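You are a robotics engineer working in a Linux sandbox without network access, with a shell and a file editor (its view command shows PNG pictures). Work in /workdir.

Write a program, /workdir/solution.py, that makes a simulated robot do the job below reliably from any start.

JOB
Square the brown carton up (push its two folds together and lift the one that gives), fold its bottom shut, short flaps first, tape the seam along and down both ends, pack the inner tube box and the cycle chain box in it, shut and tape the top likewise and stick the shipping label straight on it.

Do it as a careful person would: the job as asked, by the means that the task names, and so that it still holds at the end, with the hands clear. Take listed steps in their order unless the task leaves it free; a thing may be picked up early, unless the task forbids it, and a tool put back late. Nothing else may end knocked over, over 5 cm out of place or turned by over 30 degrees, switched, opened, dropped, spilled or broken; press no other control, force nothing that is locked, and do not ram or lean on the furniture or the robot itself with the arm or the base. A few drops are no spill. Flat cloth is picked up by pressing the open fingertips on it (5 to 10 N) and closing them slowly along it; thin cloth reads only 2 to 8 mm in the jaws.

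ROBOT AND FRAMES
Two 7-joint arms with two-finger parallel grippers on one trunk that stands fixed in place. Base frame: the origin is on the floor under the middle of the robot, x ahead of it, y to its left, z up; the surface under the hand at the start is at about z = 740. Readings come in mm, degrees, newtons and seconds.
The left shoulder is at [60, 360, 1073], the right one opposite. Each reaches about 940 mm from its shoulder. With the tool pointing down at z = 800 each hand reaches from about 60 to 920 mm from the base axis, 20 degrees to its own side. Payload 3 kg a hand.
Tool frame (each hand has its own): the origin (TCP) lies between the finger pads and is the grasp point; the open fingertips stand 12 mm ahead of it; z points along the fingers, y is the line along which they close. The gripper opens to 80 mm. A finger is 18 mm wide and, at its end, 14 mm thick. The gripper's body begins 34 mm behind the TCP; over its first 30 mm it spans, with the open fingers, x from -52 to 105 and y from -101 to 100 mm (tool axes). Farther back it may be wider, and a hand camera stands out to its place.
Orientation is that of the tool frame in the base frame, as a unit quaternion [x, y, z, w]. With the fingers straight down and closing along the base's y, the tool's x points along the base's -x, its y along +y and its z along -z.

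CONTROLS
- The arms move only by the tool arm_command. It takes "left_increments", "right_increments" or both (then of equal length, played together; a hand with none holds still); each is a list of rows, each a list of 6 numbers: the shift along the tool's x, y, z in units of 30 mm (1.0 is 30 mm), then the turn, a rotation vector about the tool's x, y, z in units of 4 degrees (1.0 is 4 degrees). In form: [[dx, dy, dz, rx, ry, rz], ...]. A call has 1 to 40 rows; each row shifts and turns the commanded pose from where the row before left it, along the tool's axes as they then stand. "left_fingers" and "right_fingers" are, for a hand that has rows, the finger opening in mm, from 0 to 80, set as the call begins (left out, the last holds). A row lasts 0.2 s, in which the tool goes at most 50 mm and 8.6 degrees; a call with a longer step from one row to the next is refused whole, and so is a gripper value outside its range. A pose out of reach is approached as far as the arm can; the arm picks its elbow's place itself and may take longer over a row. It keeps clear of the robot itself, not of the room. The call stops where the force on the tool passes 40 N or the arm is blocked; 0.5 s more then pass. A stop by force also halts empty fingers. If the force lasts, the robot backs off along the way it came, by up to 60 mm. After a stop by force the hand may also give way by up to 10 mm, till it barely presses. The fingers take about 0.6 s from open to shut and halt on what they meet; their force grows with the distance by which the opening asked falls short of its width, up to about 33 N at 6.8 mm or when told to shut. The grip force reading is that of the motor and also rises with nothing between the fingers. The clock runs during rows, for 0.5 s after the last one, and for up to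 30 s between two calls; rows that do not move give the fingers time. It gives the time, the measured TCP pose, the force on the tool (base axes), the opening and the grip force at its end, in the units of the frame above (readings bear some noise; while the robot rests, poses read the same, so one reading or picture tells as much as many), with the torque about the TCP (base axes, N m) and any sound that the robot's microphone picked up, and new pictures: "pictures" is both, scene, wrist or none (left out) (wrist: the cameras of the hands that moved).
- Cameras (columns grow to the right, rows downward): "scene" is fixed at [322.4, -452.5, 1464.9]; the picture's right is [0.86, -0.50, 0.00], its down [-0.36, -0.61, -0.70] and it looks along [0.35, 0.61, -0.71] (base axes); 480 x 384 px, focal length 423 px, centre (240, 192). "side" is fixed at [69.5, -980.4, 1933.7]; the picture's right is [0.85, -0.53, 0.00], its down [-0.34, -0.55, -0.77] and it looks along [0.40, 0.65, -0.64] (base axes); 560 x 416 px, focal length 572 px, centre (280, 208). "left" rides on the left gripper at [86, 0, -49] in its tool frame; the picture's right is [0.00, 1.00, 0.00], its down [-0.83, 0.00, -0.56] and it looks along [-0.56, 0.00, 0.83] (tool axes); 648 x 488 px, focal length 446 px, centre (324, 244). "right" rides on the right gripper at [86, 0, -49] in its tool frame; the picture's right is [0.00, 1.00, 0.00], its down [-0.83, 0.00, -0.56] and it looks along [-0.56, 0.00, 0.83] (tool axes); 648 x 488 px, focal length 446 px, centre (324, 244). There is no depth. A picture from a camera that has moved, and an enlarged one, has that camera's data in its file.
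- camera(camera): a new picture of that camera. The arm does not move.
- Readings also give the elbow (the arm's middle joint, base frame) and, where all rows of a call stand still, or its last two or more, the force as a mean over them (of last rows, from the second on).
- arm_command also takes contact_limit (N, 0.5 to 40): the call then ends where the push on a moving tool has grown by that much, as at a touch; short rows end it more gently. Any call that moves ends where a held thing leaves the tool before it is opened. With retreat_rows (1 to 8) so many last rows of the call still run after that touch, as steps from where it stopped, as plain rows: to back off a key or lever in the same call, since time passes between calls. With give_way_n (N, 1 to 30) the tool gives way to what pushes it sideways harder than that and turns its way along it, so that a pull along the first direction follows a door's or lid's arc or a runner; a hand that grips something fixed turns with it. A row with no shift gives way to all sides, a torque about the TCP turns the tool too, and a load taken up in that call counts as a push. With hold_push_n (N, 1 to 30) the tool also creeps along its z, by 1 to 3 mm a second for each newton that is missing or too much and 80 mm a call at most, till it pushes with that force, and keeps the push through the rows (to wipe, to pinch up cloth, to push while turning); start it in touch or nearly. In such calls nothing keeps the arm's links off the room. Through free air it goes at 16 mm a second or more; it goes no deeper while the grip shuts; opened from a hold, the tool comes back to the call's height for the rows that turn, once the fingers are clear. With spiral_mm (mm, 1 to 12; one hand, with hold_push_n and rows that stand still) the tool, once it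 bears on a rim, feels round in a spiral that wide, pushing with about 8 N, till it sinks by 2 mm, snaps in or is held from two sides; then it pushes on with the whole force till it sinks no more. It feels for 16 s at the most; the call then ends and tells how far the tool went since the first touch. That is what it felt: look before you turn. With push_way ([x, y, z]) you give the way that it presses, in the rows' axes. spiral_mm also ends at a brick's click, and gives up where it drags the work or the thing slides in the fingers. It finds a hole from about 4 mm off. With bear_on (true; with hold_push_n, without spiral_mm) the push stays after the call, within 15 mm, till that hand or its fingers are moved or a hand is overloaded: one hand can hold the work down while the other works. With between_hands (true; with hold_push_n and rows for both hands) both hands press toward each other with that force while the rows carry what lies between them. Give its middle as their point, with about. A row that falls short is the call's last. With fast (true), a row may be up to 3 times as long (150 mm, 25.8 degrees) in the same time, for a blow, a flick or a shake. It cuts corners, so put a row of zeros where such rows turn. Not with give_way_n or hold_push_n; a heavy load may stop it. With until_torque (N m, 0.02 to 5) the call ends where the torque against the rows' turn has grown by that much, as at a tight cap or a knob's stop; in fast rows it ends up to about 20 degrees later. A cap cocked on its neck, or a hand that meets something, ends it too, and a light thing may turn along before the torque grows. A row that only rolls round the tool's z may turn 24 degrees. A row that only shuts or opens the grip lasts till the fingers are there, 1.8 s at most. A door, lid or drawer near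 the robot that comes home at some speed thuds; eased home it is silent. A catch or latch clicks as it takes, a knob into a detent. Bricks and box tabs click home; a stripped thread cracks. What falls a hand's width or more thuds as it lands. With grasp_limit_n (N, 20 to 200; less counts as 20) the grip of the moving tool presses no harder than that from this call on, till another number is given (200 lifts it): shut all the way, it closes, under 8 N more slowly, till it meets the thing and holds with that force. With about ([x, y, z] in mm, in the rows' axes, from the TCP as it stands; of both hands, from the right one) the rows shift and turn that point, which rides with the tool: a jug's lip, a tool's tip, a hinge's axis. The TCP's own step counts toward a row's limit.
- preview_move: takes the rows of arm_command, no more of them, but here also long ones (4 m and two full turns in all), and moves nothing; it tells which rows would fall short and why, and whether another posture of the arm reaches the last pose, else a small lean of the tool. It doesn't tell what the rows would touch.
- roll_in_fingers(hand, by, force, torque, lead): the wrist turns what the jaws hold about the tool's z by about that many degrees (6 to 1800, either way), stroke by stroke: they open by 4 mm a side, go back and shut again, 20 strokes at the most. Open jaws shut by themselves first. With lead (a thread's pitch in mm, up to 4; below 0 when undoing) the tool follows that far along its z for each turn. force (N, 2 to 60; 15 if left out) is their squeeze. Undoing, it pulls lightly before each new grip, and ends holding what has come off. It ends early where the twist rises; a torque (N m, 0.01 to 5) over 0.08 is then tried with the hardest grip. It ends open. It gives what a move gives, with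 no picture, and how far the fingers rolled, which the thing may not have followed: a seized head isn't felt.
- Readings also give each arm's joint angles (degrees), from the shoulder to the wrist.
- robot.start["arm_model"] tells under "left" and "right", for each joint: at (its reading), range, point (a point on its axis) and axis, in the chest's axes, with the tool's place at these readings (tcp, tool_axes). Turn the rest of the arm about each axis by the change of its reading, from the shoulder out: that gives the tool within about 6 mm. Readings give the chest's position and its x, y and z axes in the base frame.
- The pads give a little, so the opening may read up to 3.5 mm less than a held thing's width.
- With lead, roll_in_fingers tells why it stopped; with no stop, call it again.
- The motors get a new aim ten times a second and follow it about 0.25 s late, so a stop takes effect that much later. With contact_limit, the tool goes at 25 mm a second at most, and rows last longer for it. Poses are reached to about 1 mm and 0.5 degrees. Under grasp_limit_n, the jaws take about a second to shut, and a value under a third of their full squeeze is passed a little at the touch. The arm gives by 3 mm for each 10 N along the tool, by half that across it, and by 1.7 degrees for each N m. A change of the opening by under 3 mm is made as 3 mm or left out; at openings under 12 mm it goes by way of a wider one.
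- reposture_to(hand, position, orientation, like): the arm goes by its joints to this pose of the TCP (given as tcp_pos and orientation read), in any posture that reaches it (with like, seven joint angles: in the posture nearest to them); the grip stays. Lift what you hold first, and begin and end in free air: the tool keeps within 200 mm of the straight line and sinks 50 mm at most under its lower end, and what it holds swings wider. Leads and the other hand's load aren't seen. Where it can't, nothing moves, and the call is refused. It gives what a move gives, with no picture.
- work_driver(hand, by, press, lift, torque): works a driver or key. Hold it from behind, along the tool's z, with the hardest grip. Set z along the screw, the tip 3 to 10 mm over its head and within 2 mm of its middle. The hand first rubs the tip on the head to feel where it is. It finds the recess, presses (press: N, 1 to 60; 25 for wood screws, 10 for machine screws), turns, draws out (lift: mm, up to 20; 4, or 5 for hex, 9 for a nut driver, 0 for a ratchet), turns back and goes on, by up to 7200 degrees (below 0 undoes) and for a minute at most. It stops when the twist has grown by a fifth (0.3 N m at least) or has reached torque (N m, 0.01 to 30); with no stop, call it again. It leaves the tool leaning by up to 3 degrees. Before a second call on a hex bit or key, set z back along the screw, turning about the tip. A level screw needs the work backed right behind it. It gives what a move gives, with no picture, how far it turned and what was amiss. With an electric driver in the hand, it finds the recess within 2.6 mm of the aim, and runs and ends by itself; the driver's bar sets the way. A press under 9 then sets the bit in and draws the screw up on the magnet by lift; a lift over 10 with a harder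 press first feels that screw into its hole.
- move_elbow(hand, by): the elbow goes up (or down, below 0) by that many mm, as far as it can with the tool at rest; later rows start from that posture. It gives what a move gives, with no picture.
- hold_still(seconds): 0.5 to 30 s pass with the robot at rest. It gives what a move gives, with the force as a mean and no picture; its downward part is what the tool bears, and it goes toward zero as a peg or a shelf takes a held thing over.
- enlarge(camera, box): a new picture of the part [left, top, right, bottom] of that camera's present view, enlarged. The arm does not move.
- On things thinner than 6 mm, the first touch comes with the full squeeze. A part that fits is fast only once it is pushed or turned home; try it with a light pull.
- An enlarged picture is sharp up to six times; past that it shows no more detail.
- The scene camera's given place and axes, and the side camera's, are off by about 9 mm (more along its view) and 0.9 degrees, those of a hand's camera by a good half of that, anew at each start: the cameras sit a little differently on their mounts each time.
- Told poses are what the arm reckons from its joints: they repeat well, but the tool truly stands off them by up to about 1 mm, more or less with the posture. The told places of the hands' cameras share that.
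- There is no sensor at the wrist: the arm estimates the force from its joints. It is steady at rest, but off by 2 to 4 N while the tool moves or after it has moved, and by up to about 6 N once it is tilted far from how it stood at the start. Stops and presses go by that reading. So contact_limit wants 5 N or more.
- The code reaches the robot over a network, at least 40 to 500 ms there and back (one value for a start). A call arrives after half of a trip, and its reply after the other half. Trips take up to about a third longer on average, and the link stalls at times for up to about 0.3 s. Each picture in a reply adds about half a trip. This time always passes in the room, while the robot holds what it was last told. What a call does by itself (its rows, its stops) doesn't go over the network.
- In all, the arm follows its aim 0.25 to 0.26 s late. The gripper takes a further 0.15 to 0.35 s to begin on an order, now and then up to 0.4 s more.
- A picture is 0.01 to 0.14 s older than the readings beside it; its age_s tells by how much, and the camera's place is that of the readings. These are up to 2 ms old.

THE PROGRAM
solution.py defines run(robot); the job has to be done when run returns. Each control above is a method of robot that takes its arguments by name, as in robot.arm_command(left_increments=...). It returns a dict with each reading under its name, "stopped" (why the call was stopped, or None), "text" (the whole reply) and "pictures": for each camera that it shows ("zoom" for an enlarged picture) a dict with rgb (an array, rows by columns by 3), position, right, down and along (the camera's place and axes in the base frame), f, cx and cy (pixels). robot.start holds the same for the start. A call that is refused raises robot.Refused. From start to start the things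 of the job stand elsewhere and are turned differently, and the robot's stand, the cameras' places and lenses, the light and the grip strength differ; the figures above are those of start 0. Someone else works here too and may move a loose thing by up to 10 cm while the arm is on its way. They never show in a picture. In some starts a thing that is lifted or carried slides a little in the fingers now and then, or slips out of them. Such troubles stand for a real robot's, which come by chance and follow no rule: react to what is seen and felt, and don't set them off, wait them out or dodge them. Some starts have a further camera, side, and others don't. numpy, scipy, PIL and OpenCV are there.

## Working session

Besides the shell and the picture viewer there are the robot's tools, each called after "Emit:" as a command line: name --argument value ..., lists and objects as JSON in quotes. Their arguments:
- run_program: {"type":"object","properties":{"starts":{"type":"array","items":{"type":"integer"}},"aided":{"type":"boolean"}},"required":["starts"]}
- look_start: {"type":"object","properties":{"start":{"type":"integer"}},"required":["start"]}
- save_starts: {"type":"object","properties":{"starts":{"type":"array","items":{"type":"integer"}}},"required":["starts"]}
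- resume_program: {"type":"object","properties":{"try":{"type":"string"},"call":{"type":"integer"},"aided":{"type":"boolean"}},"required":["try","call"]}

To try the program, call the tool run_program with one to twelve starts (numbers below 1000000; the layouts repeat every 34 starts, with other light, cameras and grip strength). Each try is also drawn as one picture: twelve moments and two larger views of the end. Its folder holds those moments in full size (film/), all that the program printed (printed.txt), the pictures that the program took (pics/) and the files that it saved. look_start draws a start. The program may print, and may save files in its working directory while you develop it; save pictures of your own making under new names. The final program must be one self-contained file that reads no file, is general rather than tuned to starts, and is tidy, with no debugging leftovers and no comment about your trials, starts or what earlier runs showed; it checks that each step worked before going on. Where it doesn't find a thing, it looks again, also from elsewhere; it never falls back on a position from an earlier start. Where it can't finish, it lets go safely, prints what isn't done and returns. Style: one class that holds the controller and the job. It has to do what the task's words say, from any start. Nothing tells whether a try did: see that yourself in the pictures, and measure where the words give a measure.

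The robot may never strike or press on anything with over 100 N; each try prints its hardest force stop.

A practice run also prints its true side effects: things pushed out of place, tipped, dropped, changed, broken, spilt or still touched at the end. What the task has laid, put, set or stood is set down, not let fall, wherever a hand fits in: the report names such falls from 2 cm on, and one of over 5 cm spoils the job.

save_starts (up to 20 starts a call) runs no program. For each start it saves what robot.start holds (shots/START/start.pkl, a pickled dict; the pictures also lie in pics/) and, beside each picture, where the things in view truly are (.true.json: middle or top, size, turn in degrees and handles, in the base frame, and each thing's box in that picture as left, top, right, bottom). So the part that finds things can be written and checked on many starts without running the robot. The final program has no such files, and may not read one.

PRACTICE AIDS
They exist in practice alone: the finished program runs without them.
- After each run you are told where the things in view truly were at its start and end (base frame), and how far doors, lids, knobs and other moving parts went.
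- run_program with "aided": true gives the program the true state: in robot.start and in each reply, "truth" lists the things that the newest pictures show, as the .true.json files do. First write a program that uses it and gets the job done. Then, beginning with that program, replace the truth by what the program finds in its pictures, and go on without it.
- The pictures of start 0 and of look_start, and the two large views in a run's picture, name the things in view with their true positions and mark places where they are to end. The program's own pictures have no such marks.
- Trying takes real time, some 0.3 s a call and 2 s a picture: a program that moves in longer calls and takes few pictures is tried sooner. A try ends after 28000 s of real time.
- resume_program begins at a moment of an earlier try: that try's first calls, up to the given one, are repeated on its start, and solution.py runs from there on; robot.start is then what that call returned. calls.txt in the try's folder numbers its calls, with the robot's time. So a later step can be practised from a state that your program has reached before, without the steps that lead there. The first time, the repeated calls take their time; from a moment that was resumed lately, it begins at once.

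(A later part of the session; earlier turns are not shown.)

```bash
cd /workdir; cat src/5_job.py src/9_tail.py
```

```text
    # ------------------------------------------------------------------ choosing where to work

    def spots(self, yaws, half, support, spacing=40):
        """Poses within reach at which a rectangle is clear of other things and its support on the table."""
        poses = np.array([place(x, y, yaw) for x in np.arange(250, 800, spacing)
                          for y in np.arange(-500, 450, spacing) for yaw in yaws])
        short = 1 - self.inside_edge(poses, support)
        poses[:, :3, 3] += np.outer(np.where(short < spacing, np.maximum(short, 0), 0), self.edge[:3])
        reach = np.max([norm(poses[:, :2, 3] - arm["points"][0, :2]) for arm in self.arms.values()], 0)
        near = norm(poses[:, :3, 3] - self.bench) < 240
        poses = poses[near & (reach < 880) & (self.inside_edge(poses, support) > 0)]
        return poses[self.clearance(poses, half) > 12]

    def inside_edge(self, poses, half):
        return (carried(poses, outline_points(half)) @ self.edge[:3] - self.edge[3]).min(-1)

    def clearance(self, poses, half):
        return self.gap(carried(poses, outline_points(half) + 20 * Z), 0, self.solids(("table", "carton")))

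    def best_spots(self, spots, tests, costs=0.0, keep=(24, 10, 6)):
        """The spots at which one of each test's scripts can be played best, the best first, and their scores."""
        scores, costs = np.full(len(spots), 20.0), costs + np.zeros(len(spots))
        if not len(spots):
            raise RuntimeError("there is no room on the table")
        for test, count in zip(tests, keep):
            scripts = [test(spot) for spot in spots]
            rated = iter(self.rate([script for options in scripts for script in options], ("carton",)))
            scores = np.minimum(scores, [max((next(rated)[0] for _ in options), default=-99) for options in scripts])
            order = np.argsort(costs - scores + 100 * (scores < 0))[:count]
            spots, scores, costs = spots[order], scores[order], costs[order]
        good = scores >= min(scores[0], max(scores[0] - 6, 2))
        return spots[good], scores[good]

    def far_left(self, spots):
        return np.maximum(0, norm(spots[:, :2, 3] - self.arms["left"]["points"][0, :2]) - 720) / 8

    def rim(self):
        return UPRIGHT if self.under else UPTURNED

    def closing_spots(self):
        raised, later = shift(self.rim() * Z), self.taping_spots()[:3]
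        return self.best_spots(self.spots((-15, 0, 15, 30), (90, 125), (85, 120)), [
            lambda spot: [placed(spot @ raised, self.short_flaps())],
            lambda spot: [placed(spot @ raised, self.long_flaps(*v)) for v in FOLDS],
            lambda spot: [script for _, script in self.turns(spot, later, self.rim())]], keep=(30, 16, 6))[0]

    def taping_spots(self):
        def script(spot, hold):
            return placed(spot @ shift((self.rim() + 6) * Z), self.taping(*hold))

        spots, self.load["right"] = np.zeros((0, 4, 4)), GUN_BALLS
        try:
            for yaws, spacing in (((55, 70, 85, 100, 115), 40), ((70, 78, 85, 92), 22)):
                spots = np.concatenate([spots, self.spots(yaws, (90, 125), (85, 120), spacing)])
                spots, scores = self.best_spots(spots, [
                    lambda spot: [[step for step in script(spot, HOLDS[0]) if "left" not in step]],
                    lambda spot: [script(spot, hold) for hold in HOLDS]], self.far_left(spots), keep=(50, 10))
                if scores[0] > 6:
                    break
        finally:
            self.load["right"] = NO_BALLS
        return spots if self.under else self.laying_spots(spots, -scores)

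    def laying_spots(self, spots, costs=0.0):
        return self.best_spots(spots, [lambda spot: [
            script for end in self.ends_near(spot)[:6] for _, script in self.lay_downs(spot, end)]], costs)[0]

    def ends_near(self, start):
        spots = self.spots((70, 90, 110), (90, 100), (85, 92), 40)
        return spots[np.argsort([distance(spot, start) for spot in spots])]

    def lay_downs(self, start, spot):
        return [self.laying_down(start, spot, roll) for roll in (-60, -45, -30)]

    def stand_ups(self, pose, shear, spots, attitude=None):
        """Ways to take the open carton by a long flap and stand it on one of the spots."""
        attitude = attitude or self.attitude
        parts, lying = carried(pose, carton_parts(attitude, self.under, shear, *self.flaps)), pose @ ATTITUDES[attitude]
        lying[:3, 3] = parts[:4].mean((0, 1)) - lying[:3, 2] * (self.rim() - 42)
        parts, options = carried(inverse(lying), parts), []
        for spot, hand, flap, way, slant, turn in itertools.product(spots, HANDS, parts[4:6], (Y, -Y), (0, 22), (0, 180)):
            grasp, standing = lean(flap.mean(0) + 25 * Z, way, slant), spot @ spin(Z, turn)
            if (lying[:3, :3] @ grasp[:3, 2])[2] < 0.1 and np.trace(lying[:3, :3].T @ standing[:3, :3]) > -0.5:
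                options.append((standing, self.standing_up(hand, lying, standing, grasp, parts.reshape(-1, 3))))
        return options

    def turns(self, start, spots, rim):
        return [(spot, self.turning(start, spot @ spin(Z, turn), rim, vec(side, 1, 0), slant))
                for spot in spots for turn, side, slant in ((0, 1, 0), (180, -1, 0), (0, 1, 20))]

    def playable(self, scripts, load=NO_BALLS):
        self.load["right"] = load
        rated = self.rate(scripts, ("carton",))
        self.load["right"] = NO_BALLS
        return max(score for score, _ in rated) > min(0, 3 - self.tries)

    # ------------------------------------------------------------------ the job

    def slide_flat(self, start, goals):
        """One stroke that slides the flat carton toward one of the goals, around other things."""
        to_middle, half, inward, strokes = shift(FLAT / 2 * X), (FLAT / 2, 121), self.edge[:3], {}
        for goal, share, back, aside in itertools.product(goals, (1, 0.6, 0.3), (0, 50, 100), (0, -40, 40)):
            bulge = aside * np.cross(Z, inward) - back * inward
            way = np.array([shift(bulge * sind(180 * t)) @ between(start, goal, t)
                            for t in np.linspace(0, share, 9)])
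            clear = self.clearance(way, half)
            cost = (20 * (1 - share) + distance(start, goal) / 60 + norm(bulge) / 40
                    + max(0, min(clear[0], 8) - clear.min()))
            if self.inside_edge(way, (0, 0)).min() > 45:
                strokes.setdefault(share, []).append((cost, way @ inverse(to_middle)))
        options = []
        for cost, way in (s for group in strokes.values() for s in sorted(group, key=lambda s: s[0])[:8]):
            for near, far in ((35, 335), (35, 250), (120, 335)) if self.shear < 15 else ((160, 345),):
                if min(self.inside_edge(way @ shift(x * X), (0, 0)).min() for x in (near, far)) > 20:
                    options += [(cost - (far - near) / 40, list(way), dict(zip(hands, (near, far))), slant)
                                for hands in (HANDS, HANDS[::-1]) for slant in (0, 30)]
        for goal, hand in itertools.product(goals, HANDS):
            way = np.array([shift(t * (goal - start)[:3, 3]) @ start for t in (0, 0.5, 1)])
            clear = self.clearance(way, half)
            options.append((max(0, min(clear[0], 8) - clear.min()) + distance(start, goal) / 60
                            + 30 * abs(wrap(heading(goal) - heading(start))) * 3 / distance(start, goal),
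                            list(way @ inverse(to_middle)), {hand: 220}, 0))
        costs, ways, spots, slants = zip(*options)
        chosen = self.work("slide the carton", "carton", list(map(self.sliding, ways, spots, slants)), np.array(costs))
        self.expect(ways[chosen][-1] @ to_middle)

    def square_up(self):
        """Square the carton where it lies, or else slide it toward a place with room for that."""
        def script(spot, share):
            return placed(spot @ shift(-FLAT / 2 * X), self.squaring(self.shear, share))

        def squared(spot, share):
            return spot @ shift((115 - 137 * share) * X)

        def best(spots):
            found = []
            for share in (0, 0.4, 0.8):
                good, scores = self.best_spots(spots, [
                    lambda spot: [script(spot, share)],
                    lambda spot: [way_up for _, way_up in self.stand_ups(squared(spot, share), 80, later)]
                ], [distance(spot, middle) / 60 for spot in spots], (30, 4))
                found.append((scores[0] - share, share, good))
                if scores[0] > 7:
                    break
            return max(found, key=lambda entry: entry[0])

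        middle = self.at["carton"] @ shift((110 + 75 * cosd(self.shear) - FLAT / 2) * X)
        later = self.closing_spots()[:2]
        score, share, _ = best(middle[None]) if self.inside_edge(middle, (FLAT / 2 + 10, 52)) > 0 else (-99, 0, ())
        if score < 9 - self.tries:
            elsewhere, _, goals = best(self.spots(np.arange(-160, -55, 12), (FLAT / 2 + 15, 121), (FLAT / 2 + 15, 58), 24))
            if score < max(elsewhere - 3, min(elsewhere, -1)):
                return self.slide_flat(middle, goals)
        self.work("square the carton", "carton", [script(middle, share)])
        self.expect(squared(middle, share), shear=80)

    def stand_up(self):
        options = self.stand_ups(self.at["carton"], self.shear, self.closing_spots()[:5])
        self.carry("stand the carton up", options, "standing")

    def carry(self, what, options, attitude):
        chosen = self.work(what, "carton", [script for _, script in options])
        self.expect(options[chosen][0], attitude=attitude)

    def fold_short_flaps(self):
        script = placed(self.at["carton"] @ shift(self.rim() * Z), self.short_flaps())
        if not self.playable([script]):
            return self.stand_up()
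        self.work("fold the short flaps", "carton", [script])
        self.shear, self.flaps = 90, np.r_[self.flaps[:2], 69, 69]

    def fold_long_flaps(self):
        scripts = [placed(self.at["carton"] @ shift(self.rim() * Z), self.long_flaps(hand, first, self.flaps[:2]))
                   for hand, first in FOLDS if first[0] * (self.flaps[0] - self.flaps[1]) > -15]
        if not self.playable(scripts):
            return self.stand_up()
        self.work("fold the long flaps", "carton", scripts)
        self.shear, self.flaps = 90, vec(53, 53, 80, 80)

    def tape(self):
        """Tape the seam, or else first turn the carton so that the gun can run along it."""
        top = self.at["carton"] @ shift((self.rim() + 6) * Z)
        scripts = [placed(top, self.taping(*hold, tilt)) for tilt in (22, 30, 14) for hold in HOLDS]
        if not self.playable(scripts, GUN_BALLS):
            return self.carry("turn the carton", self.turns(self.at["carton"], self.taping_spots(), self.rim()), "standing")
        level = self.take_gun()
        try:
            self.play(self.aim_gun(top, scripts, level))
            self.flaps, self.tape_laid = np.full(4, 90.0), True
        finally:
            if self.holds("right"):
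                self.put_gun_down()

    def aim_gun(self, top, scripts, level):
        """Bring the gun to the start of one of the scripts, sitting square in the jaws; gives that script."""
        for _ in range(4):
            chosen = self.prepare("tape the seam", scripts, np.add.outer([0, 1, 6], [0, 0.5, 1]).ravel(), ("carton",))
            turned = self.handle_angle() - level
            if turned < -3:
                break
            if turned < 2:
                if not self.in_place("carton", ["left"]):
                    raise RuntimeError("the carton is not where it was")
                return scripts[chosen]
            cures = [placed(top, self.straightening(*way)) for way in itertools.product((-40, 30), (0, -20), (45, 70))]
            self.play(cures[self.prepare("straighten the gun", cures)])
        raise RuntimeError("the gun does not sit square in the hand")

    def inspect_tape(self):
        """See from either end that tape runs along the seam and down: it is redder than card, or glares."""
        top, self.tape_laid = self.at["carton"] @ shift((self.rim() + 6) * Z), False
        if np.mean(self.flaps[:2]) < 66:
            raise RuntimeError("the flaps stand open")
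        for end in (top, top @ spin(Z, 180)):
            view = self.look_at_end(end)
            wall_in_sight = carried(inverse(end), view["camera"][:3, 3])[1] < -160
            for y, z in [(0, 0), (-35, 0), (-70, 0), (-98, 0)] + [(-112, -14), (-112, -28)] * int(wall_in_sight):
                at = self.project(view, carried(end, patch((-56, y, z), (56, y, z), 4)))
                redder, glare = (np.median(across[11:18]) - np.median(np.r_[across[:4], across[-4:]]) for across in (
                    self.pixels(view["redness"], at), np.log(self.pixels(view["light"], at))))
                if redder + 2 * max(0, glare) < (0.22 if z else 0.1) and (self.pixels(view["kinds"], at) != HIDDEN).all():
                    raise RuntimeError("a stretch of the seam or of an end is bare")
        self.flaps, self.taped = np.full(4, 90.0), True

    def look_at_end(self, end):
        """A picture of the top's end at -y: from in front of it, or else from wherever a hand gets."""
        target = carried(end, -90 * Y)
        for reach, slants, aside in ((340, (-5, -18), 35), (260, (5, -10, -25), 49)):
            with contextlib.suppress(RuntimeError):
                return self.look(target, reach, 1, slants, heading(end) + 90 + np.arange(-aside, aside + 1, 14))[0]
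        return self.look(target, 380, 1)[0]

    def take_gun(self):
        """Lift the gun; gives its handle's angle in the jaws while it still lay on the table."""
        grasp = self.see("tape gun") @ GUN_GRASP
        self.work("take the tape gun", "tape gun", [[
            dict(right=[shift(110 * Z) @ grasp], fingers=dict(right=60)), dict(right=[grasp], step=12),
            dict(fingers=dict(right=0), rest=5, holds="right")]])
        if self.gun_place is None:
            self.gun_place = self.at["tape gun"]
        self.load["right"], level = GUN_BALLS, self.handle_angle()
        del self.things["tape gun"]
        self.play([dict(right=[shift(200 * Z) @ grasp], step=15, holds="right")])
        return level

    def put_gun_down(self):
        grasp = self.gun_place @ GUN_GRASP
        self.at["tape gun"] = self.gun_place
        script = [dict(right=[shift(h * Z) @ grasp for h in (200, 20)], step=15, holds="right"),
                  dict(right=[grasp], step=4), dict(fingers=dict(right=50), rest=4),
                  dict(right=[shift(120 * Z) @ grasp], step=20)]
        self.prepare("put the tape gun back", [script], ignore=("table",))
        self.play(script)
        self.load["right"] = NO_BALLS
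        self.mark("tape gun", self.gun_place)
        if self.in_place("tape gun", ["right"]):
            self.gun_place = None

    def return_gun(self):
        """Bring a gun that got out of the hand back to its place."""
        if not self.holds("right"):
            if distance(self.see("tape gun"), self.gun_place) < 30:
                self.gun_place = None
                return
            self.take_gun()
        self.put_gun_down()

    def turn_over(self):
        """Lay the carton, its bottom taped, on an end wall, from where it can be stood upright."""
        if not self.under:
            self.attitude, self.under, self.flaps, self.taped = "on its head", 90, np.zeros(4), False
        start, later = self.at["carton"], self.closing_spots()[:3]
        ends, scores = self.best_spots(self.ends_near(start)[:70], [
            lambda end: [script for _, script in self.lay_downs(start, end)],
            lambda end: [script for _, script in self.stand_ups(
                self.lay_downs(start, end)[0][0], 90, later, "on its end")]], keep=(30, 4))
        if scores[0] > -1:
            return self.carry("lay the carton down", [o for end in ends for o in self.lay_downs(start, end)], "on its end")
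        spots = self.laying_spots(self.spots((75, 100), (90, 125), (85, 120), 50))
        self.carry("shift the carton", self.turns(start, spots[:8], UPTURNED), "on its head")

    def packings(self, name, box):
        """Ways to take a box from the pose `box` into the carton's free half, each with its cost."""
        _, width, height = self.looks[name]["size"]
        carton, options = self.at["carton"], []
        taken = [carried(inverse(carton), self.at[other][:3, 3])[1] for other in GOODS if other not in self.to_pack]
        grasps = [(0, 4, 0), (0, 0, 0), (-22, 4, 0), (22, 4, 0), (0, 4, -20), (-22, 4, -20), (22, 4, -20)]
        for hand, turn, (along, depth, slant), half, side in itertools.product(
                HANDS, (0, 180), grasps, (0, 180), [-np.copysign(1, taken[0])] if taken else (1, -1)):
            grasp = spin(Z, turn) @ lean(vec(along, 0, height - depth), X, slant)
            release = carton @ shift(vec(0, 37 * side, 134 + depth - height)) @ spin(Z, half) @ grasp
            if self.clear_of_carton(box @ grasp):
                options.append((abs(along) / 8 - slant / 4 - depth / 2, self.packing(hand, box @ grasp, release, width)))
        return options

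    def clear_of_carton(self, tool):
        return self.gap(carried(tool, HAND_BALLS[:, :3]), HAND_BALLS[:, 3], self.things["carton"]) > 5

    def pack(self):
        """Put the next box into the carton, or else first drag it to where a hand can take it."""
        name = self.to_pack[0]
        if self.tries > 1 and self.seen_inside(name):
            return
        options = self.packings(name, self.see(name))
        scores = [score for score, _ in self.rate([script for _, script in options], (name, "carton"))]
        if max(scores, default=-99) < (5 if self.tries in (3, 6) else 0):
            return self.to_pack.reverse() if len(self.to_pack) > 1 and self.tries % 2 else self.drag(name)
        costs, scripts = zip(*options)
        self.work("pack the " + name, name, scripts, np.array(costs))
        if not self.seen_inside(name):
            raise RuntimeError("the %s is not seen in the carton" % name)

    def seen_inside(self, name):
        """Look into the carton, and tick the box off if it is there."""
        carton, marks = self.at["carton"] @ shift(7 * Z), self.looks[name]["marks"][:1]
        pose, score = self.search(self.look(carried(carton, 60 * Z), 420, 1, (30, 24)), marks, carton, 70, 96)
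        if score > 0 and (np.abs(carried(inverse(carton), pose[:3, 3])) < (60, 95, 1)).all():
            self.at[name] = pose
            del self.things[name]
            self.to_pack.remove(name)
        return name not in self.to_pack

    def drag(self, name):
        box, (length, width, height) = self.at[name], self.looks[name]["size"]
        half, others = (length / 2, width / 2), self.solids(("table", name))
        ways = np.array([[shift(part * reach * vec(cosd(a), sind(a), 0)) @ box for part in (0, 0.3, 0.6, 1)]
                         for a in range(0, 360, 30) for reach in (50, 90, 130)])
        gaps = self.gap(carried(ways, outline_points(half) + 20 * Z), 0, others)
        goals = ways[(gaps.min(1) > np.minimum(gaps[:, 0], 6) - 3) & (self.inside_edge(ways[:, -1], half) > 0), -1]
        del self.things[name]
        try:
            goals = self.best_spots(goals, [lambda goal: [script for _, script in self.packings(name, goal)]],
                                    [distance(goal, box) / 20 for goal in goals], (4,))[0]
        finally:
            self.mark(name, box)
        tops = [shift(height * Z) @ spin(Z, a) for a in range(0, 360, 30)]
        options = [(goal, self.dragging(hand, box @ top, goal @ top, slant))
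                   for goal, hand, top, slant in itertools.product(goals, HANDS, tops, (0, -25, 25))
                   if self.clear_of_carton(box @ top @ lean(0 * Z, X, slant))]
        chosen = self.work("drag the " + name, name, [script for _, script in options])
        self.mark(name, options[chosen][0])

    @staticmethod
    def label_spots(carton):
        """Where the label's frame may come to lie: along either half of the top, either way round."""
        return [carton @ spin(Z, turn) @ shift(vec(side, -20, UPRIGHT + 6 - 75))
                for turn in (0, 180) for side in (-33, 33)]

    def label_options(self, label, grips, carton):
        return [(hand, grip, placed(label, self.peeling(hand, grip)) + placed(spot, self.labelling(hand, grip)))
                for hand, grip in grips for spot in self.label_spots(carton)]

    def take_label(self):
        """Pinch the label off its feeder, or else first move the carton to where it can be laid on."""
        label, carton = self.see("label"), self.at["carton"]
        del self.things["label"][1:]                     # its free end is no longer to be kept clear of
        grips = [(hand, shift((12.6 - 12.6 * cosd(aside) - 9.5 * sind(abs(aside))) * Z) @ spin(Z, roll) @ spin(Y, aside))
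                 for aside in range(-60, 61, 15) for hand in HANDS for roll in (90, -90)]
        rated = self.rate([placed(label, self.peeling(*grip)) for grip in grips])
        grips = [grips[i] for i in np.argsort([-score for score, _ in rated])[:14]]
        hands, grasps, scripts = zip(*self.label_options(label, grips, carton))
        if max(score for score, _ in self.rate(scripts)) < 4 - 2 * self.tries:
            spots = self.best_spots(self.spots(range(30, 151, 20), (90, 125), (85, 120), 70), [
                lambda spot: [script for _, script in self.turns(carton, [spot], UPRIGHT)],
                lambda spot: [script for *_, script in self.label_options(label, grips[:6], spot)]], keep=(70, 4))[0]
            return self.carry("turn the carton", self.turns(carton, spots, UPRIGHT), "standing")
        chosen = self.prepare("take the label", scripts, np.array([6 * (1 - grasp[2, 2]) for grasp in grasps]))
        if not self.in_place("label", [hands[chosen]]):
            raise RuntimeError("the label is not where it was")
        self.play(scripts[chosen][:4])
        self.busy, self.label_grip = {hands[chosen]}, grasps[chosen]
        self.play(scripts[chosen][4:6])
        self.hover_label(hands[chosen])

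    def hover_label(self, hand):
        """Bring the label over the carton; gives its spot there and the rest of the script."""
        spots = self.label_spots(self.at["carton"])
        scripts = [placed(spot, self.labelling(hand, self.label_grip)) for spot in spots]
        direct = [[{hand: [self.aim[hand]]}] + script for script in scripts]
        try:
            chosen = self.prepare("carry the label over", direct, np.array([
                distance(self.aim[hand], script[0][hand][0]) / 40 for script in scripts]))
        except RuntimeError:
            self.busy = set()
            chosen = self.prepare("bring the label over", scripts)
        finally:
            self.busy = {hand}
        self.play(scripts[chosen][:1])
        return spots[chosen], scripts[chosen][1:]

    def see_twist(self, hand):
        """Take note of how the label has turned in the fingers."""
        pinch = self.tool(hand) @ inverse(self.label_grip) @ frame(np.zeros(3), X, Y)
        views = self.look(carried(pinch, 60 * Y), 380, 1)
        pose = self.search(views, [(scatter(hanging_label(28), 12), ("white",))], pinch, 0, 36)[0]
        pose, _, share = self.fit(views, hanging_label, ("white",), pose, [28], [10])
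        if share > 0.5:
            self.label_grip = spin(X, -heading(inverse(pinch) @ pose)) @ self.label_grip

    def stick_label(self):
        """Lay the label on the carton and let go of it, the other hand keeping it down if it gets there."""
        hand, = self.busy
        self.hover_label(hand)
        self.see_twist(hand)
        spot, script = self.hover_label(hand)
        if not self.in_place("carton", [hand]):
            raise RuntimeError("the carton is not where it was")
        self.play(script[:2])
        self.label_spot = spot
        try:
            holding = [pressing[:3] for pressing in self.pressings([OTHER[hand]])]
            holding = holding[self.prepare("hold the label down", holding)]
            self.play(holding)
        except RuntimeError:
            holding = []
        self.busy = set()
        self.play(script[2:] + [dict(step, step=20) for step in holding[:1]])

    def pressings(self, hands):
        return [placed(self.label_spot, self.pressing_label(hand, way, slant)) for hand in hands
                for way, slant in ((Y, 0), (-Y, 0), (Y, -25), (-Y, 25))]

    def press_label(self):
        """Find the label on the carton, press it down all along and see that it lies straight."""
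        self.find_label()
        scripts = self.pressings(HANDS)
        self.play(scripts[self.prepare("press the label down", scripts)])
        self.find_label()
        self.labelled = True
        if abs(wrap(heading(self.label_spot) - heading(self.at["carton"]), 180)) > 8:
            raise RuntimeError("the label is not straight")

    def find_label(self):
        looks, near, self.label_spot = LOOKS["label"], self.label_spot, None
        views = self.look(carried(near, 75 * Z), 400)
        pose, score = self.search(views, looks["marks"][:1], near, 112, 36)
        if score < 0.6:
            raise RuntimeError("the label is not seen on the carton")
        self.label_spot = self.fit(views, lambda: looks["outline"], looks["colours"], pose)[0]

    def work(self, what, thing, scripts, costs=0.0, eyes=HANDS):
        """Play the best of some scripts on a thing, if that is still in its place; gives its number."""
        chosen = self.prepare(what, scripts, costs, (thing, "carton"))
        if not self.in_place(thing, [hand for hand in eyes if hand in scripts[chosen][0]]):
            raise RuntimeError("the %s is not where it was" % thing)
        self.play(scripts[chosen])
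        return chosen

    def next_step(self):
        """What the job needs next, by how the carton was last seen."""
        side = "top" if self.under else "bottom"
        if self.gun_place is not None:
            return "putting the tape gun back", self.return_gun
        if self.attitude == "on its head" or (self.taped and not self.under):
            return "turning the carton over", self.turn_over
        if self.attitude != "standing":
            if abs(self.shear - 90) > 40:
                return "squaring the carton", self.square_up
            return "standing the carton up, %s uppermost" % side, self.stand_up
        if self.tape_laid:
            return "inspecting the %s's tape" % side, self.inspect_tape
        if self.under and self.to_pack:
            return "packing the " + self.to_pack[0], self.pack
        if min(self.flaps[2:]) < 40 and max(self.flaps[:2]) < 30:
            return "folding the %s's short flaps" % side, self.fold_short_flaps
        if min(self.flaps[:2]) < 30:
            return "folding the %s's long flaps" % side, self.fold_long_flaps
        if not self.taped:
            return "taping the " + side, self.tape
        if self.label_spot is None:
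            return ("sticking the label on", self.stick_label) if self.busy else ("taking the label", self.take_label)
        return None if self.labelled else ("pressing the label down", self.press_label)

    def run(self):
        tried, what = collections.Counter(), "finding the things"
        try:
            self.survey()
            while self.next_step():
                what, step = self.next_step()
                self.tries = tried[what] = tried[what] + 1
                if self.tries > 8:
                    raise RuntimeError("it failed again and again")
                try:
                    step()
                except (RuntimeError, self.robot.Refused) as trouble:
                    print("While %s, %s; looking again." % (what, trouble))
                if self.label_spot is None and self.load["right"] is NO_BALLS:
                    self.see_carton()
            print("The job is done.")
        except (RuntimeError, self.robot.Refused) as trouble:
            self.busy, self.load = set(), dict.fromkeys(HANDS, NO_BALLS)
            self.back_off([hand for hand in HANDS if self.asked[hand] == 0])
            print("Not done: %s and what follows it (%s)." % (what, trouble))

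def run(robot):
    CartonPacker(robot).run()
```

```bash
cd /workdir; cat src/dev.py; cat tools/log.sh; cat tools/build.py; cat tools/off.py
```

```text
# ======================= development harness =======================
import pickle, base64, time, traceback, zlib
np.set_printoptions(precision=1, suppress=True, linewidth=170)
import builtins, sys
LOG=None
def print(*a,**k):
    builtins.print(*a,**k,file=LOG or sys.stdout,flush=True)
    if LOG and a and str(a[0]).startswith(('While','Not done','The job','Trace','  File')): builtins.print(str(a[0])[:170])
def xyz(T): return '(%.0f,%.0f|%.1f)'%(*T[:2,3],heading(T))
class Counted:
    def __init__(s,r,n=0): s.r=r; s.n=n; s.start=r.start; s.Refused=r.Refused; s.truth={}; s.last=None; s.eat(r.start)
    def eat(s,a):
        for t in a.get('truth',[]): s.truth[t['name'].replace('brown carton ','').replace('brown carton','carton')]=dict(t,n=s.n)
    def __getattr__(s,k):
        def f(**kw):
            a=getattr(s.r,k)(**kw); s.n+=1
            if a.get('pictures'): s.eat(a); s.last=a
            return a
        return f
TRUE={'tape gun':'red tape gun','label':'shipping label'}
class Dev(CartonPacker):
    verbose=1; stop_at=None; record=True
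    def state(s): return {k:v for k,v in s.__dict__.items() if k not in('robot','reading','verbose','stop_at') and not callable(v)}
    def save(s,tag):
        pickle.dump((s.robot.n,s.state(),s.robot.truth),open('ck_%s.pkl'%tag,'wb'))
    def show(s,tag=''):
        print(tag,'#%d'%s.robot.n,*['%s %s F%s o%.0f'%(h[0].upper(),np.round(s.tool(h)[:3,3]).astype(int),np.round(s.force(h)).astype(int),s.opening(h)) for h in HANDS])
    def move(s,**k):
        try: CartonPacker.move(s,**k)
        except RuntimeError: s.show('   !stop'); print([l[:160] for l in s.reading['text'].splitlines() if 'reach' in l],s.joints('left'),s.joints('right')); raise
        if s.verbose>1: s.show('   '+''.join('%s%s'%(h[0],np.round(s.aim[h][:3,3]-s.tool(h)[:3,3]).astype(int)) for h in HANDS if h in k))
    def note(s,reply):
        for l in reply['text'].splitlines():
            if l.startswith('heard'): print('(%s)'%' '.join('%s%d'%(w,l.count(w)) for w in ('rip','snap','thud','click','crack') if w in l) if s.verbose<3 else l,end='')
        return CartonPacker.note(s,reply)
    def force(s,h): return np.array(s.reading[h+'_contact_force'])
    def push(s,hand,force,way,before):
        def f():
            lever=np.cross(s.tool(hand)[:3,:3]@carried(inverse(GUN_GRASP),ROLLER),way)/1000
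            if s.load[hand] is GUN_BALLS and abs(way[2])<.5: return np.subtract(before[hand+'_ft_torque'],s.reading[hand+'_ft_torque'])@lever/(lever@lever)
            return (before[hand+'_contact_force']-s.force(hand))@way
        f0=f(); o=CartonPacker.push(s,hand,force,way,before); print('[%s %.1f>%.1f %+.0fmm o%+.1f]'%(hand[0],f0,f(),o[:3,3]@way,s.opening(hand)-before[hand+'_opening']),end=''); return o
    def pixels(s,image,at):
        r=CartonPacker.pixels(image,at)
        if at.shape==(29,2) and sys._getframe(1).f_code.co_name in('inspect_tape','<genexpr>') and image.dtype!=np.uint8:
            if image is not getattr(Dev,'red',None): r2=np.log(r); print('/%.2f'%(np.median(r2[11:18])-np.median(np.r_[r2[:4],r2[-4:]])),end='')
            else: print(' %.2f'%(np.median(r[11:18])-np.median(np.r_[r[:4],r[-4:]])),end='')
        return r
    def snap(s,hand):
        v=CartonPacker.snap(s,hand); v['n']=s.robot.n; Dev.red=v['redness']
        if s.record:
            p=s.robot.last['pictures'][hand]
            if s.load['right'] is GUN_BALLS and hand=='right' and s.robot.truth.get('red tape gun',{}).get('n')==s.robot.n: print('(gun %s)'%(carried(inverse(s.tool('right')@inverse(GUN_GRASP)),np.array(s.robot.truth['red tape gun']['centre']))-29*Z),end='')
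            pickle.dump(dict(hand=hand,n=s.robot.n,pic={k:(cv2.imencode('.png',x)[1] if k=='rgb' else x) for k,x in p.items()},reading={k:x for k,x in s.reading.items() if k not in('pictures','text','truth')},truth=s.robot.last.get('truth'),state={k:x for k,x in s.state().items() if k not in('arms','random')}),open('view_%04d.pkl'%s.robot.n,'wb'))
        return v
    def prepare(s,what,scripts,costs=0.0,ignore=()):
        t=time.process_time(); rate=s.rate; got=[]
        def spy(*a,**k):
            r=rate(*a,**k); got.append(r); return r
        s.rate=spy
        try: i=CartonPacker.prepare(s,what,scripts,costs,ignore)
        except RuntimeError: print('  FAILED',what,np.sort([x for x,_ in got[0]])[::-1][:5]); s.why(scripts[np.argmax([x for x,_ in got[0]])],ignore); raise
        finally: del s.rate
        if s.verbose: print('  %s: %d/%d score %.0f #%d'%(what,i,len(scripts),got[0][i][0],s.robot.n),end=' ')
        return i
    def why(s,script,ignore=('carton',)):
        line=timeline(script); best={}
        for h,w in line.items():
            held=np.vstack([s.hand_balls(h)]); c=carried(w,held[:,:3]); o=h+':'
            for k,pl in {**{k:[v] for k,v in s.room.items()},**s.things}.items():
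                g=s.gap(c,held[:,3],pl)
                if k not in ignore and g.min()<25: o+=' %s %.0f@%d'%(k,g.min(),g.argmin())
            f=s.postures(h,[w],40,list(s.room)+list(s.things),(np.zeros((1,3)),vec(0)))[0]
            if f:
                sc,q=f[0]; a=s.arms[h]; m=np.minimum(q-a['low'],a['high']-q); m[:,3]=np.minimum(m[:,3],q[:,3]-35); k,j=np.unravel_index(m.argmin(),m.shape); g=s.own_gap(*s.balls(h,q))
                o+=' | arm %.0f q%d %.0f@%d/%d own %.0f@%d miss %.0f'%(sc,j+1,m.min(),k,len(w),g.min(),g.argmin(),norm(s.forward(h,q)[0][:,:3,3]-w[:,:3,3]).max()); best[h]=q
            else: o+=' | no posture'
            print('   ',o)
        if len(best)==2:
            g=s.apart(*(s.balls(h,q) for h,q in best.items())); L=17; g[:,L:,L:]=99; print('    pair %.0f'%g.min(),np.unravel_index(g.argmin(),g.shape))
    def true_carton(s,n0):
        T={k:t for k,t in s.robot.truth.items() if t['n']>n0}
        if not T: return ''
        P=carried(s.at['carton'],s.carton()); C=P.mean(1); e=[]
        for k,t in T.items():
            if k=='carton' or k.endswith('wall'): d=t['centre']-C[:4]; e.append(d[norm(d).argmin()])
        return ' err %s'%np.mean(e,0) if e else '' , ' '.join('%s=%.0f'%(''.join(w[0] if w!='back' else 'K' for w in n.split()),t['now']) for n,t in sorted(T.items()) if 'now' in t and ('flap' not in n or 2<abs(t['now'])<88) and n not in ('back wall',))
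    def find_carton(s,views,guesses):
        q=CartonPacker.find_carton(s,views,guesses)
        print('\n    C q%.2f'%q,s.attitude,xyz(s.at['carton']),'sh %.0f'%s.shear,np.round(s.flaps).astype(int),*s.true_carton(min(v['n'] for v in views)-1),'#%d'%s.robot.n); return q
    def find(s,name,views,near,radius,turn=180):
        ok=CartonPacker.find(s,name,views,near,radius,turn); t=s.robot.truth.get(TRUE.get(name,name))
        if not ok: print('<%s?>'%name,end='')
        elif t: T=place(*t['centre'][:2],t['yaw']); print('<%s %s %.1f>'%(name[:5],(inverse(T)@s.at[name])[:2,3],wrap(heading(s.at[name])-heading(T),180 if name in GOODS else 360)),end='')
        return ok
    def fit(s,views,model,colours,pose,*a,**k):
        r=CartonPacker.fit(s,views,model,colours,pose,*a,**k)
        if model is hanging_label:
            h,=s.busy; D=inverse(s.tool(h)@inverse(s.label_grip)@frame(np.zeros(3),X,Y))@r[0]; print('\n    TWIST %.1f'%heading(D),D[:3,3],'sag',r[1],'share %.2f'%r[2],'#%d'%s.robot.n)
        return r
    def handle_angle(s):
        a=CartonPacker.handle_angle(s); print('(h %.1f)'%a,end=''); return a
    def press_label(s):
        CartonPacker.press_label(s); t=s.robot.truth.get('shipping label'); print('LABEL %.1f'%wrap(heading(s.label_spot)-heading(s.at['carton']),180),carried(inverse(s.at['carton']),s.label_spot[:3,3]),t and t.get('yaw'))
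    def edges(s,view,parts,colours,reach):
        r=CartonPacker.edges(s,view,parts,colours,reach)
        if reach==10: print('{%d/%d}'%(len(r[0][0]),r[1]),end='')
        return r
    def next_step(s):
        r=CartonPacker.next_step(s)
        if r and getattr(s,'told',None)!=s.robot.n:
            s.told=s.robot.n; s.save(s.robot.n); print('== %s #%d t%.0f cpu%.0f'%(r[0],s.robot.n,s.reading['clock'],time.process_time()))
            if s.stop_at and s.stop_at in r[0]: raise KeyboardInterrupt
        return r
    def survey(s):
        if 'carton' not in s.at: CartonPacker.survey(s)
def run(robot):
    global LOG
    r=Counted(robot); LOG=None if globals().get('LOUD') else open('log.txt','w')
    if 'arm_model' not in r.start: r.start=dict(pickle.loads(zlib.decompress(base64.b64decode(START))),**r.start)
    if STATE:
        r.n,d,tr=pickle.loads(zlib.decompress(base64.b64decode(STATE))); r.truth=dict(tr,**r.truth)
        if 'left_tcp_pos' not in r.start: r.start=dict(r.start,**robot.hold_still(seconds=0.5)); r.n+=1
    b=Dev(r)
    if STATE: b.__dict__.update(d); b.told=None; b.load={h:GUN_BALLS if len(v) else NO_BALLS for h,v in b.load.items()}
    try: main(b)
    except KeyboardInterrupt: pass
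    except Exception:
        print(''.join(traceback.format_exc().splitlines(True)[-9:])[-900:]); b.show(); print(b.reading['text'][-300:]); r.camera(camera='side')
#!/bin/bash
# log.sh RUN : the dev log without the per-move lines
sed -E 's/ *[lr]\[[^]]*\]([lr]\[[^]]*\])? #[0-9]* L \[[^]]*\] F\[[^]]*\] o[0-9]* R \[[^]]*\] F\[[^]]*\] o[0-9]*//g; s/ 0\.00//g' /workdir/runs/$1*/log.txt | grep -v '^ *$'
#!/usr/bin/env python3
# build.py [RUN:TAG]  -> dev solution.py ;  build.py final
import sys,glob,pickle,zlib,base64,re
src=''.join(open(f).read() for f in sorted(glob.glob('/workdir/src/[0-9]*.py')))
if sys.argv[1:]==['final']: open('/workdir/solution.py','w').write(src); sys.exit()
enc=lambda b:repr(base64.b64encode(zlib.compress(b)))
state='None'; s=9
if len(sys.argv)>1:
    r,tag=sys.argv[1].split(':'); d=sorted(glob.glob(f'/workdir/runs/{r}'+('' if '_' in r else '_*')))[0]; s=int(d.split('start')[1])%34
    b=open(glob.glob(f'{d}/**/ck_{tag}.pkl',recursive=True)[0],'rb').read(); state=enc(b); print('resume',d.split('/')[-1],'call',pickle.loads(b)[0])
st=pickle.load(open(f'/workdir/shots/{s}/start.pkl','rb'))
open('/workdir/solution.py','w').write(src+open('/workdir/src/dev.py').read()+'STATE=%s\nSTART=%s\n'%(state,enc(pickle.dumps({k:st[k] for k in('arm_model','chest position')})))+open('/workdir/exp.py').read())
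# offline harness: recorded view_NNNN.pkl -> views
import sys,glob,os,pickle,time
os.environ['OMP_NUM_THREADS']=os.environ['OPENBLAS_NUM_THREADS']='1'
sys.path.insert(0,'/workdir/tools')
import lays
exec(''.join(open(f).read() for f in sorted(glob.glob('/workdir/src/[0-9]*.py')))+open('/workdir/src/dev.py').read())
class Rec:
    class Refused(Exception): pass
    def __init__(s,start): s.start=start; s.d=None; s.truth={}; s.n=0
    def hold_still(s,**k): return dict(s.d['reading'],text='')
    def camera(s,camera): return {'pictures':{camera:dict(s.d['pic'],rgb=cv2.imdecode(s.d['pic']['rgb'],1))}}
def rundir(run): return sorted(glob.glob('/workdir/runs/%s*'%(run if '_' in str(run) else '%03d_'%int(run))))[0]
def numbers(run): return sorted(int(f[-8:-4]) for f in glob.glob(rundir(run)+'/view_*.pkl'))
def load(run,*ns):
    "packer in the state of the last of the pictures, and the views"
    d=rundir(run); r=Rec(lays.start(int(d.split('start')[1])%34)); b=Dev(r); b.record=False; V=[]
    for n in ns:
        r.d=pickle.load(open(d+'/view_%04d.pkl'%n,'rb')); r.n=n; b.__dict__.update({k:v for k,v in r.d['state'].items() if k!='record'})
        Counted.eat(r,dict(truth=r.d['truth'] or []))
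        v=b.snap(r.d['hand']); v.update(rgb=cv2.imdecode(r.d['pic']['rgb'],1),truth=r.d['truth']); V.append(v)
    return b,V
PAL=np.array([[40,120,40],[230,230,230],[170,120,60],[255,140,0],[230,0,0],[0,60,255],[20,20,20],[120,0,120],[255,255,0],[0,255,255]],np.uint8)
def draw(b,v,parts=None,kinds=False):
    im=np.ascontiguousarray(PAL[v['kinds']] if kinds else v['rgb'].copy())
    for P in parts or []:
        for part in np.clip(b.project(v,P),-3000,3000).astype(np.float32): cv2.polylines(im,[np.round(16*cv2.convexHull(part)).astype(np.int32)],True,(0,255,255),1,cv2.LINE_AA,4)
    cv2.putText(im,str(v['n']),(4,22),0,0.8,(255,255,0),2)
    return im
def carton(b): return [carried(b.at['carton'],b.carton())]
def sheet(ims,cols,w,out='/workdir/v/a.png'):
    ims=[cv2.resize(i,(w,int(i.shape[0]*w/i.shape[1])),interpolation=cv2.INTER_AREA) for i in ims]; ims+=[ims[0]*0]*(-len(ims)%cols)
    cv2.imwrite(out,np.vstack([np.hstack(ims[i:i+cols]) for i in range(0,len(ims),cols)])[...,::-1])
if __name__=='__main__':
    # off.py run cols width n n n ...   (k suffix = class map)
    ims=[]
    for a in sys.argv[4:]:
        b,V=load(sys.argv[1],int(a.rstrip('kp'))); ims.append(draw(b,V[0],None if 'p' in a or 'carton' not in b.at else carton(b)+[carried(b.at[k],getattr(b,'looks',LOOKS)[k]['outline']) for k in b.things if k in LOOKS and k!='leaflet'],'k' in a))
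    sheet(ims,int(sys.argv[2]),int(sys.argv[3]))
```

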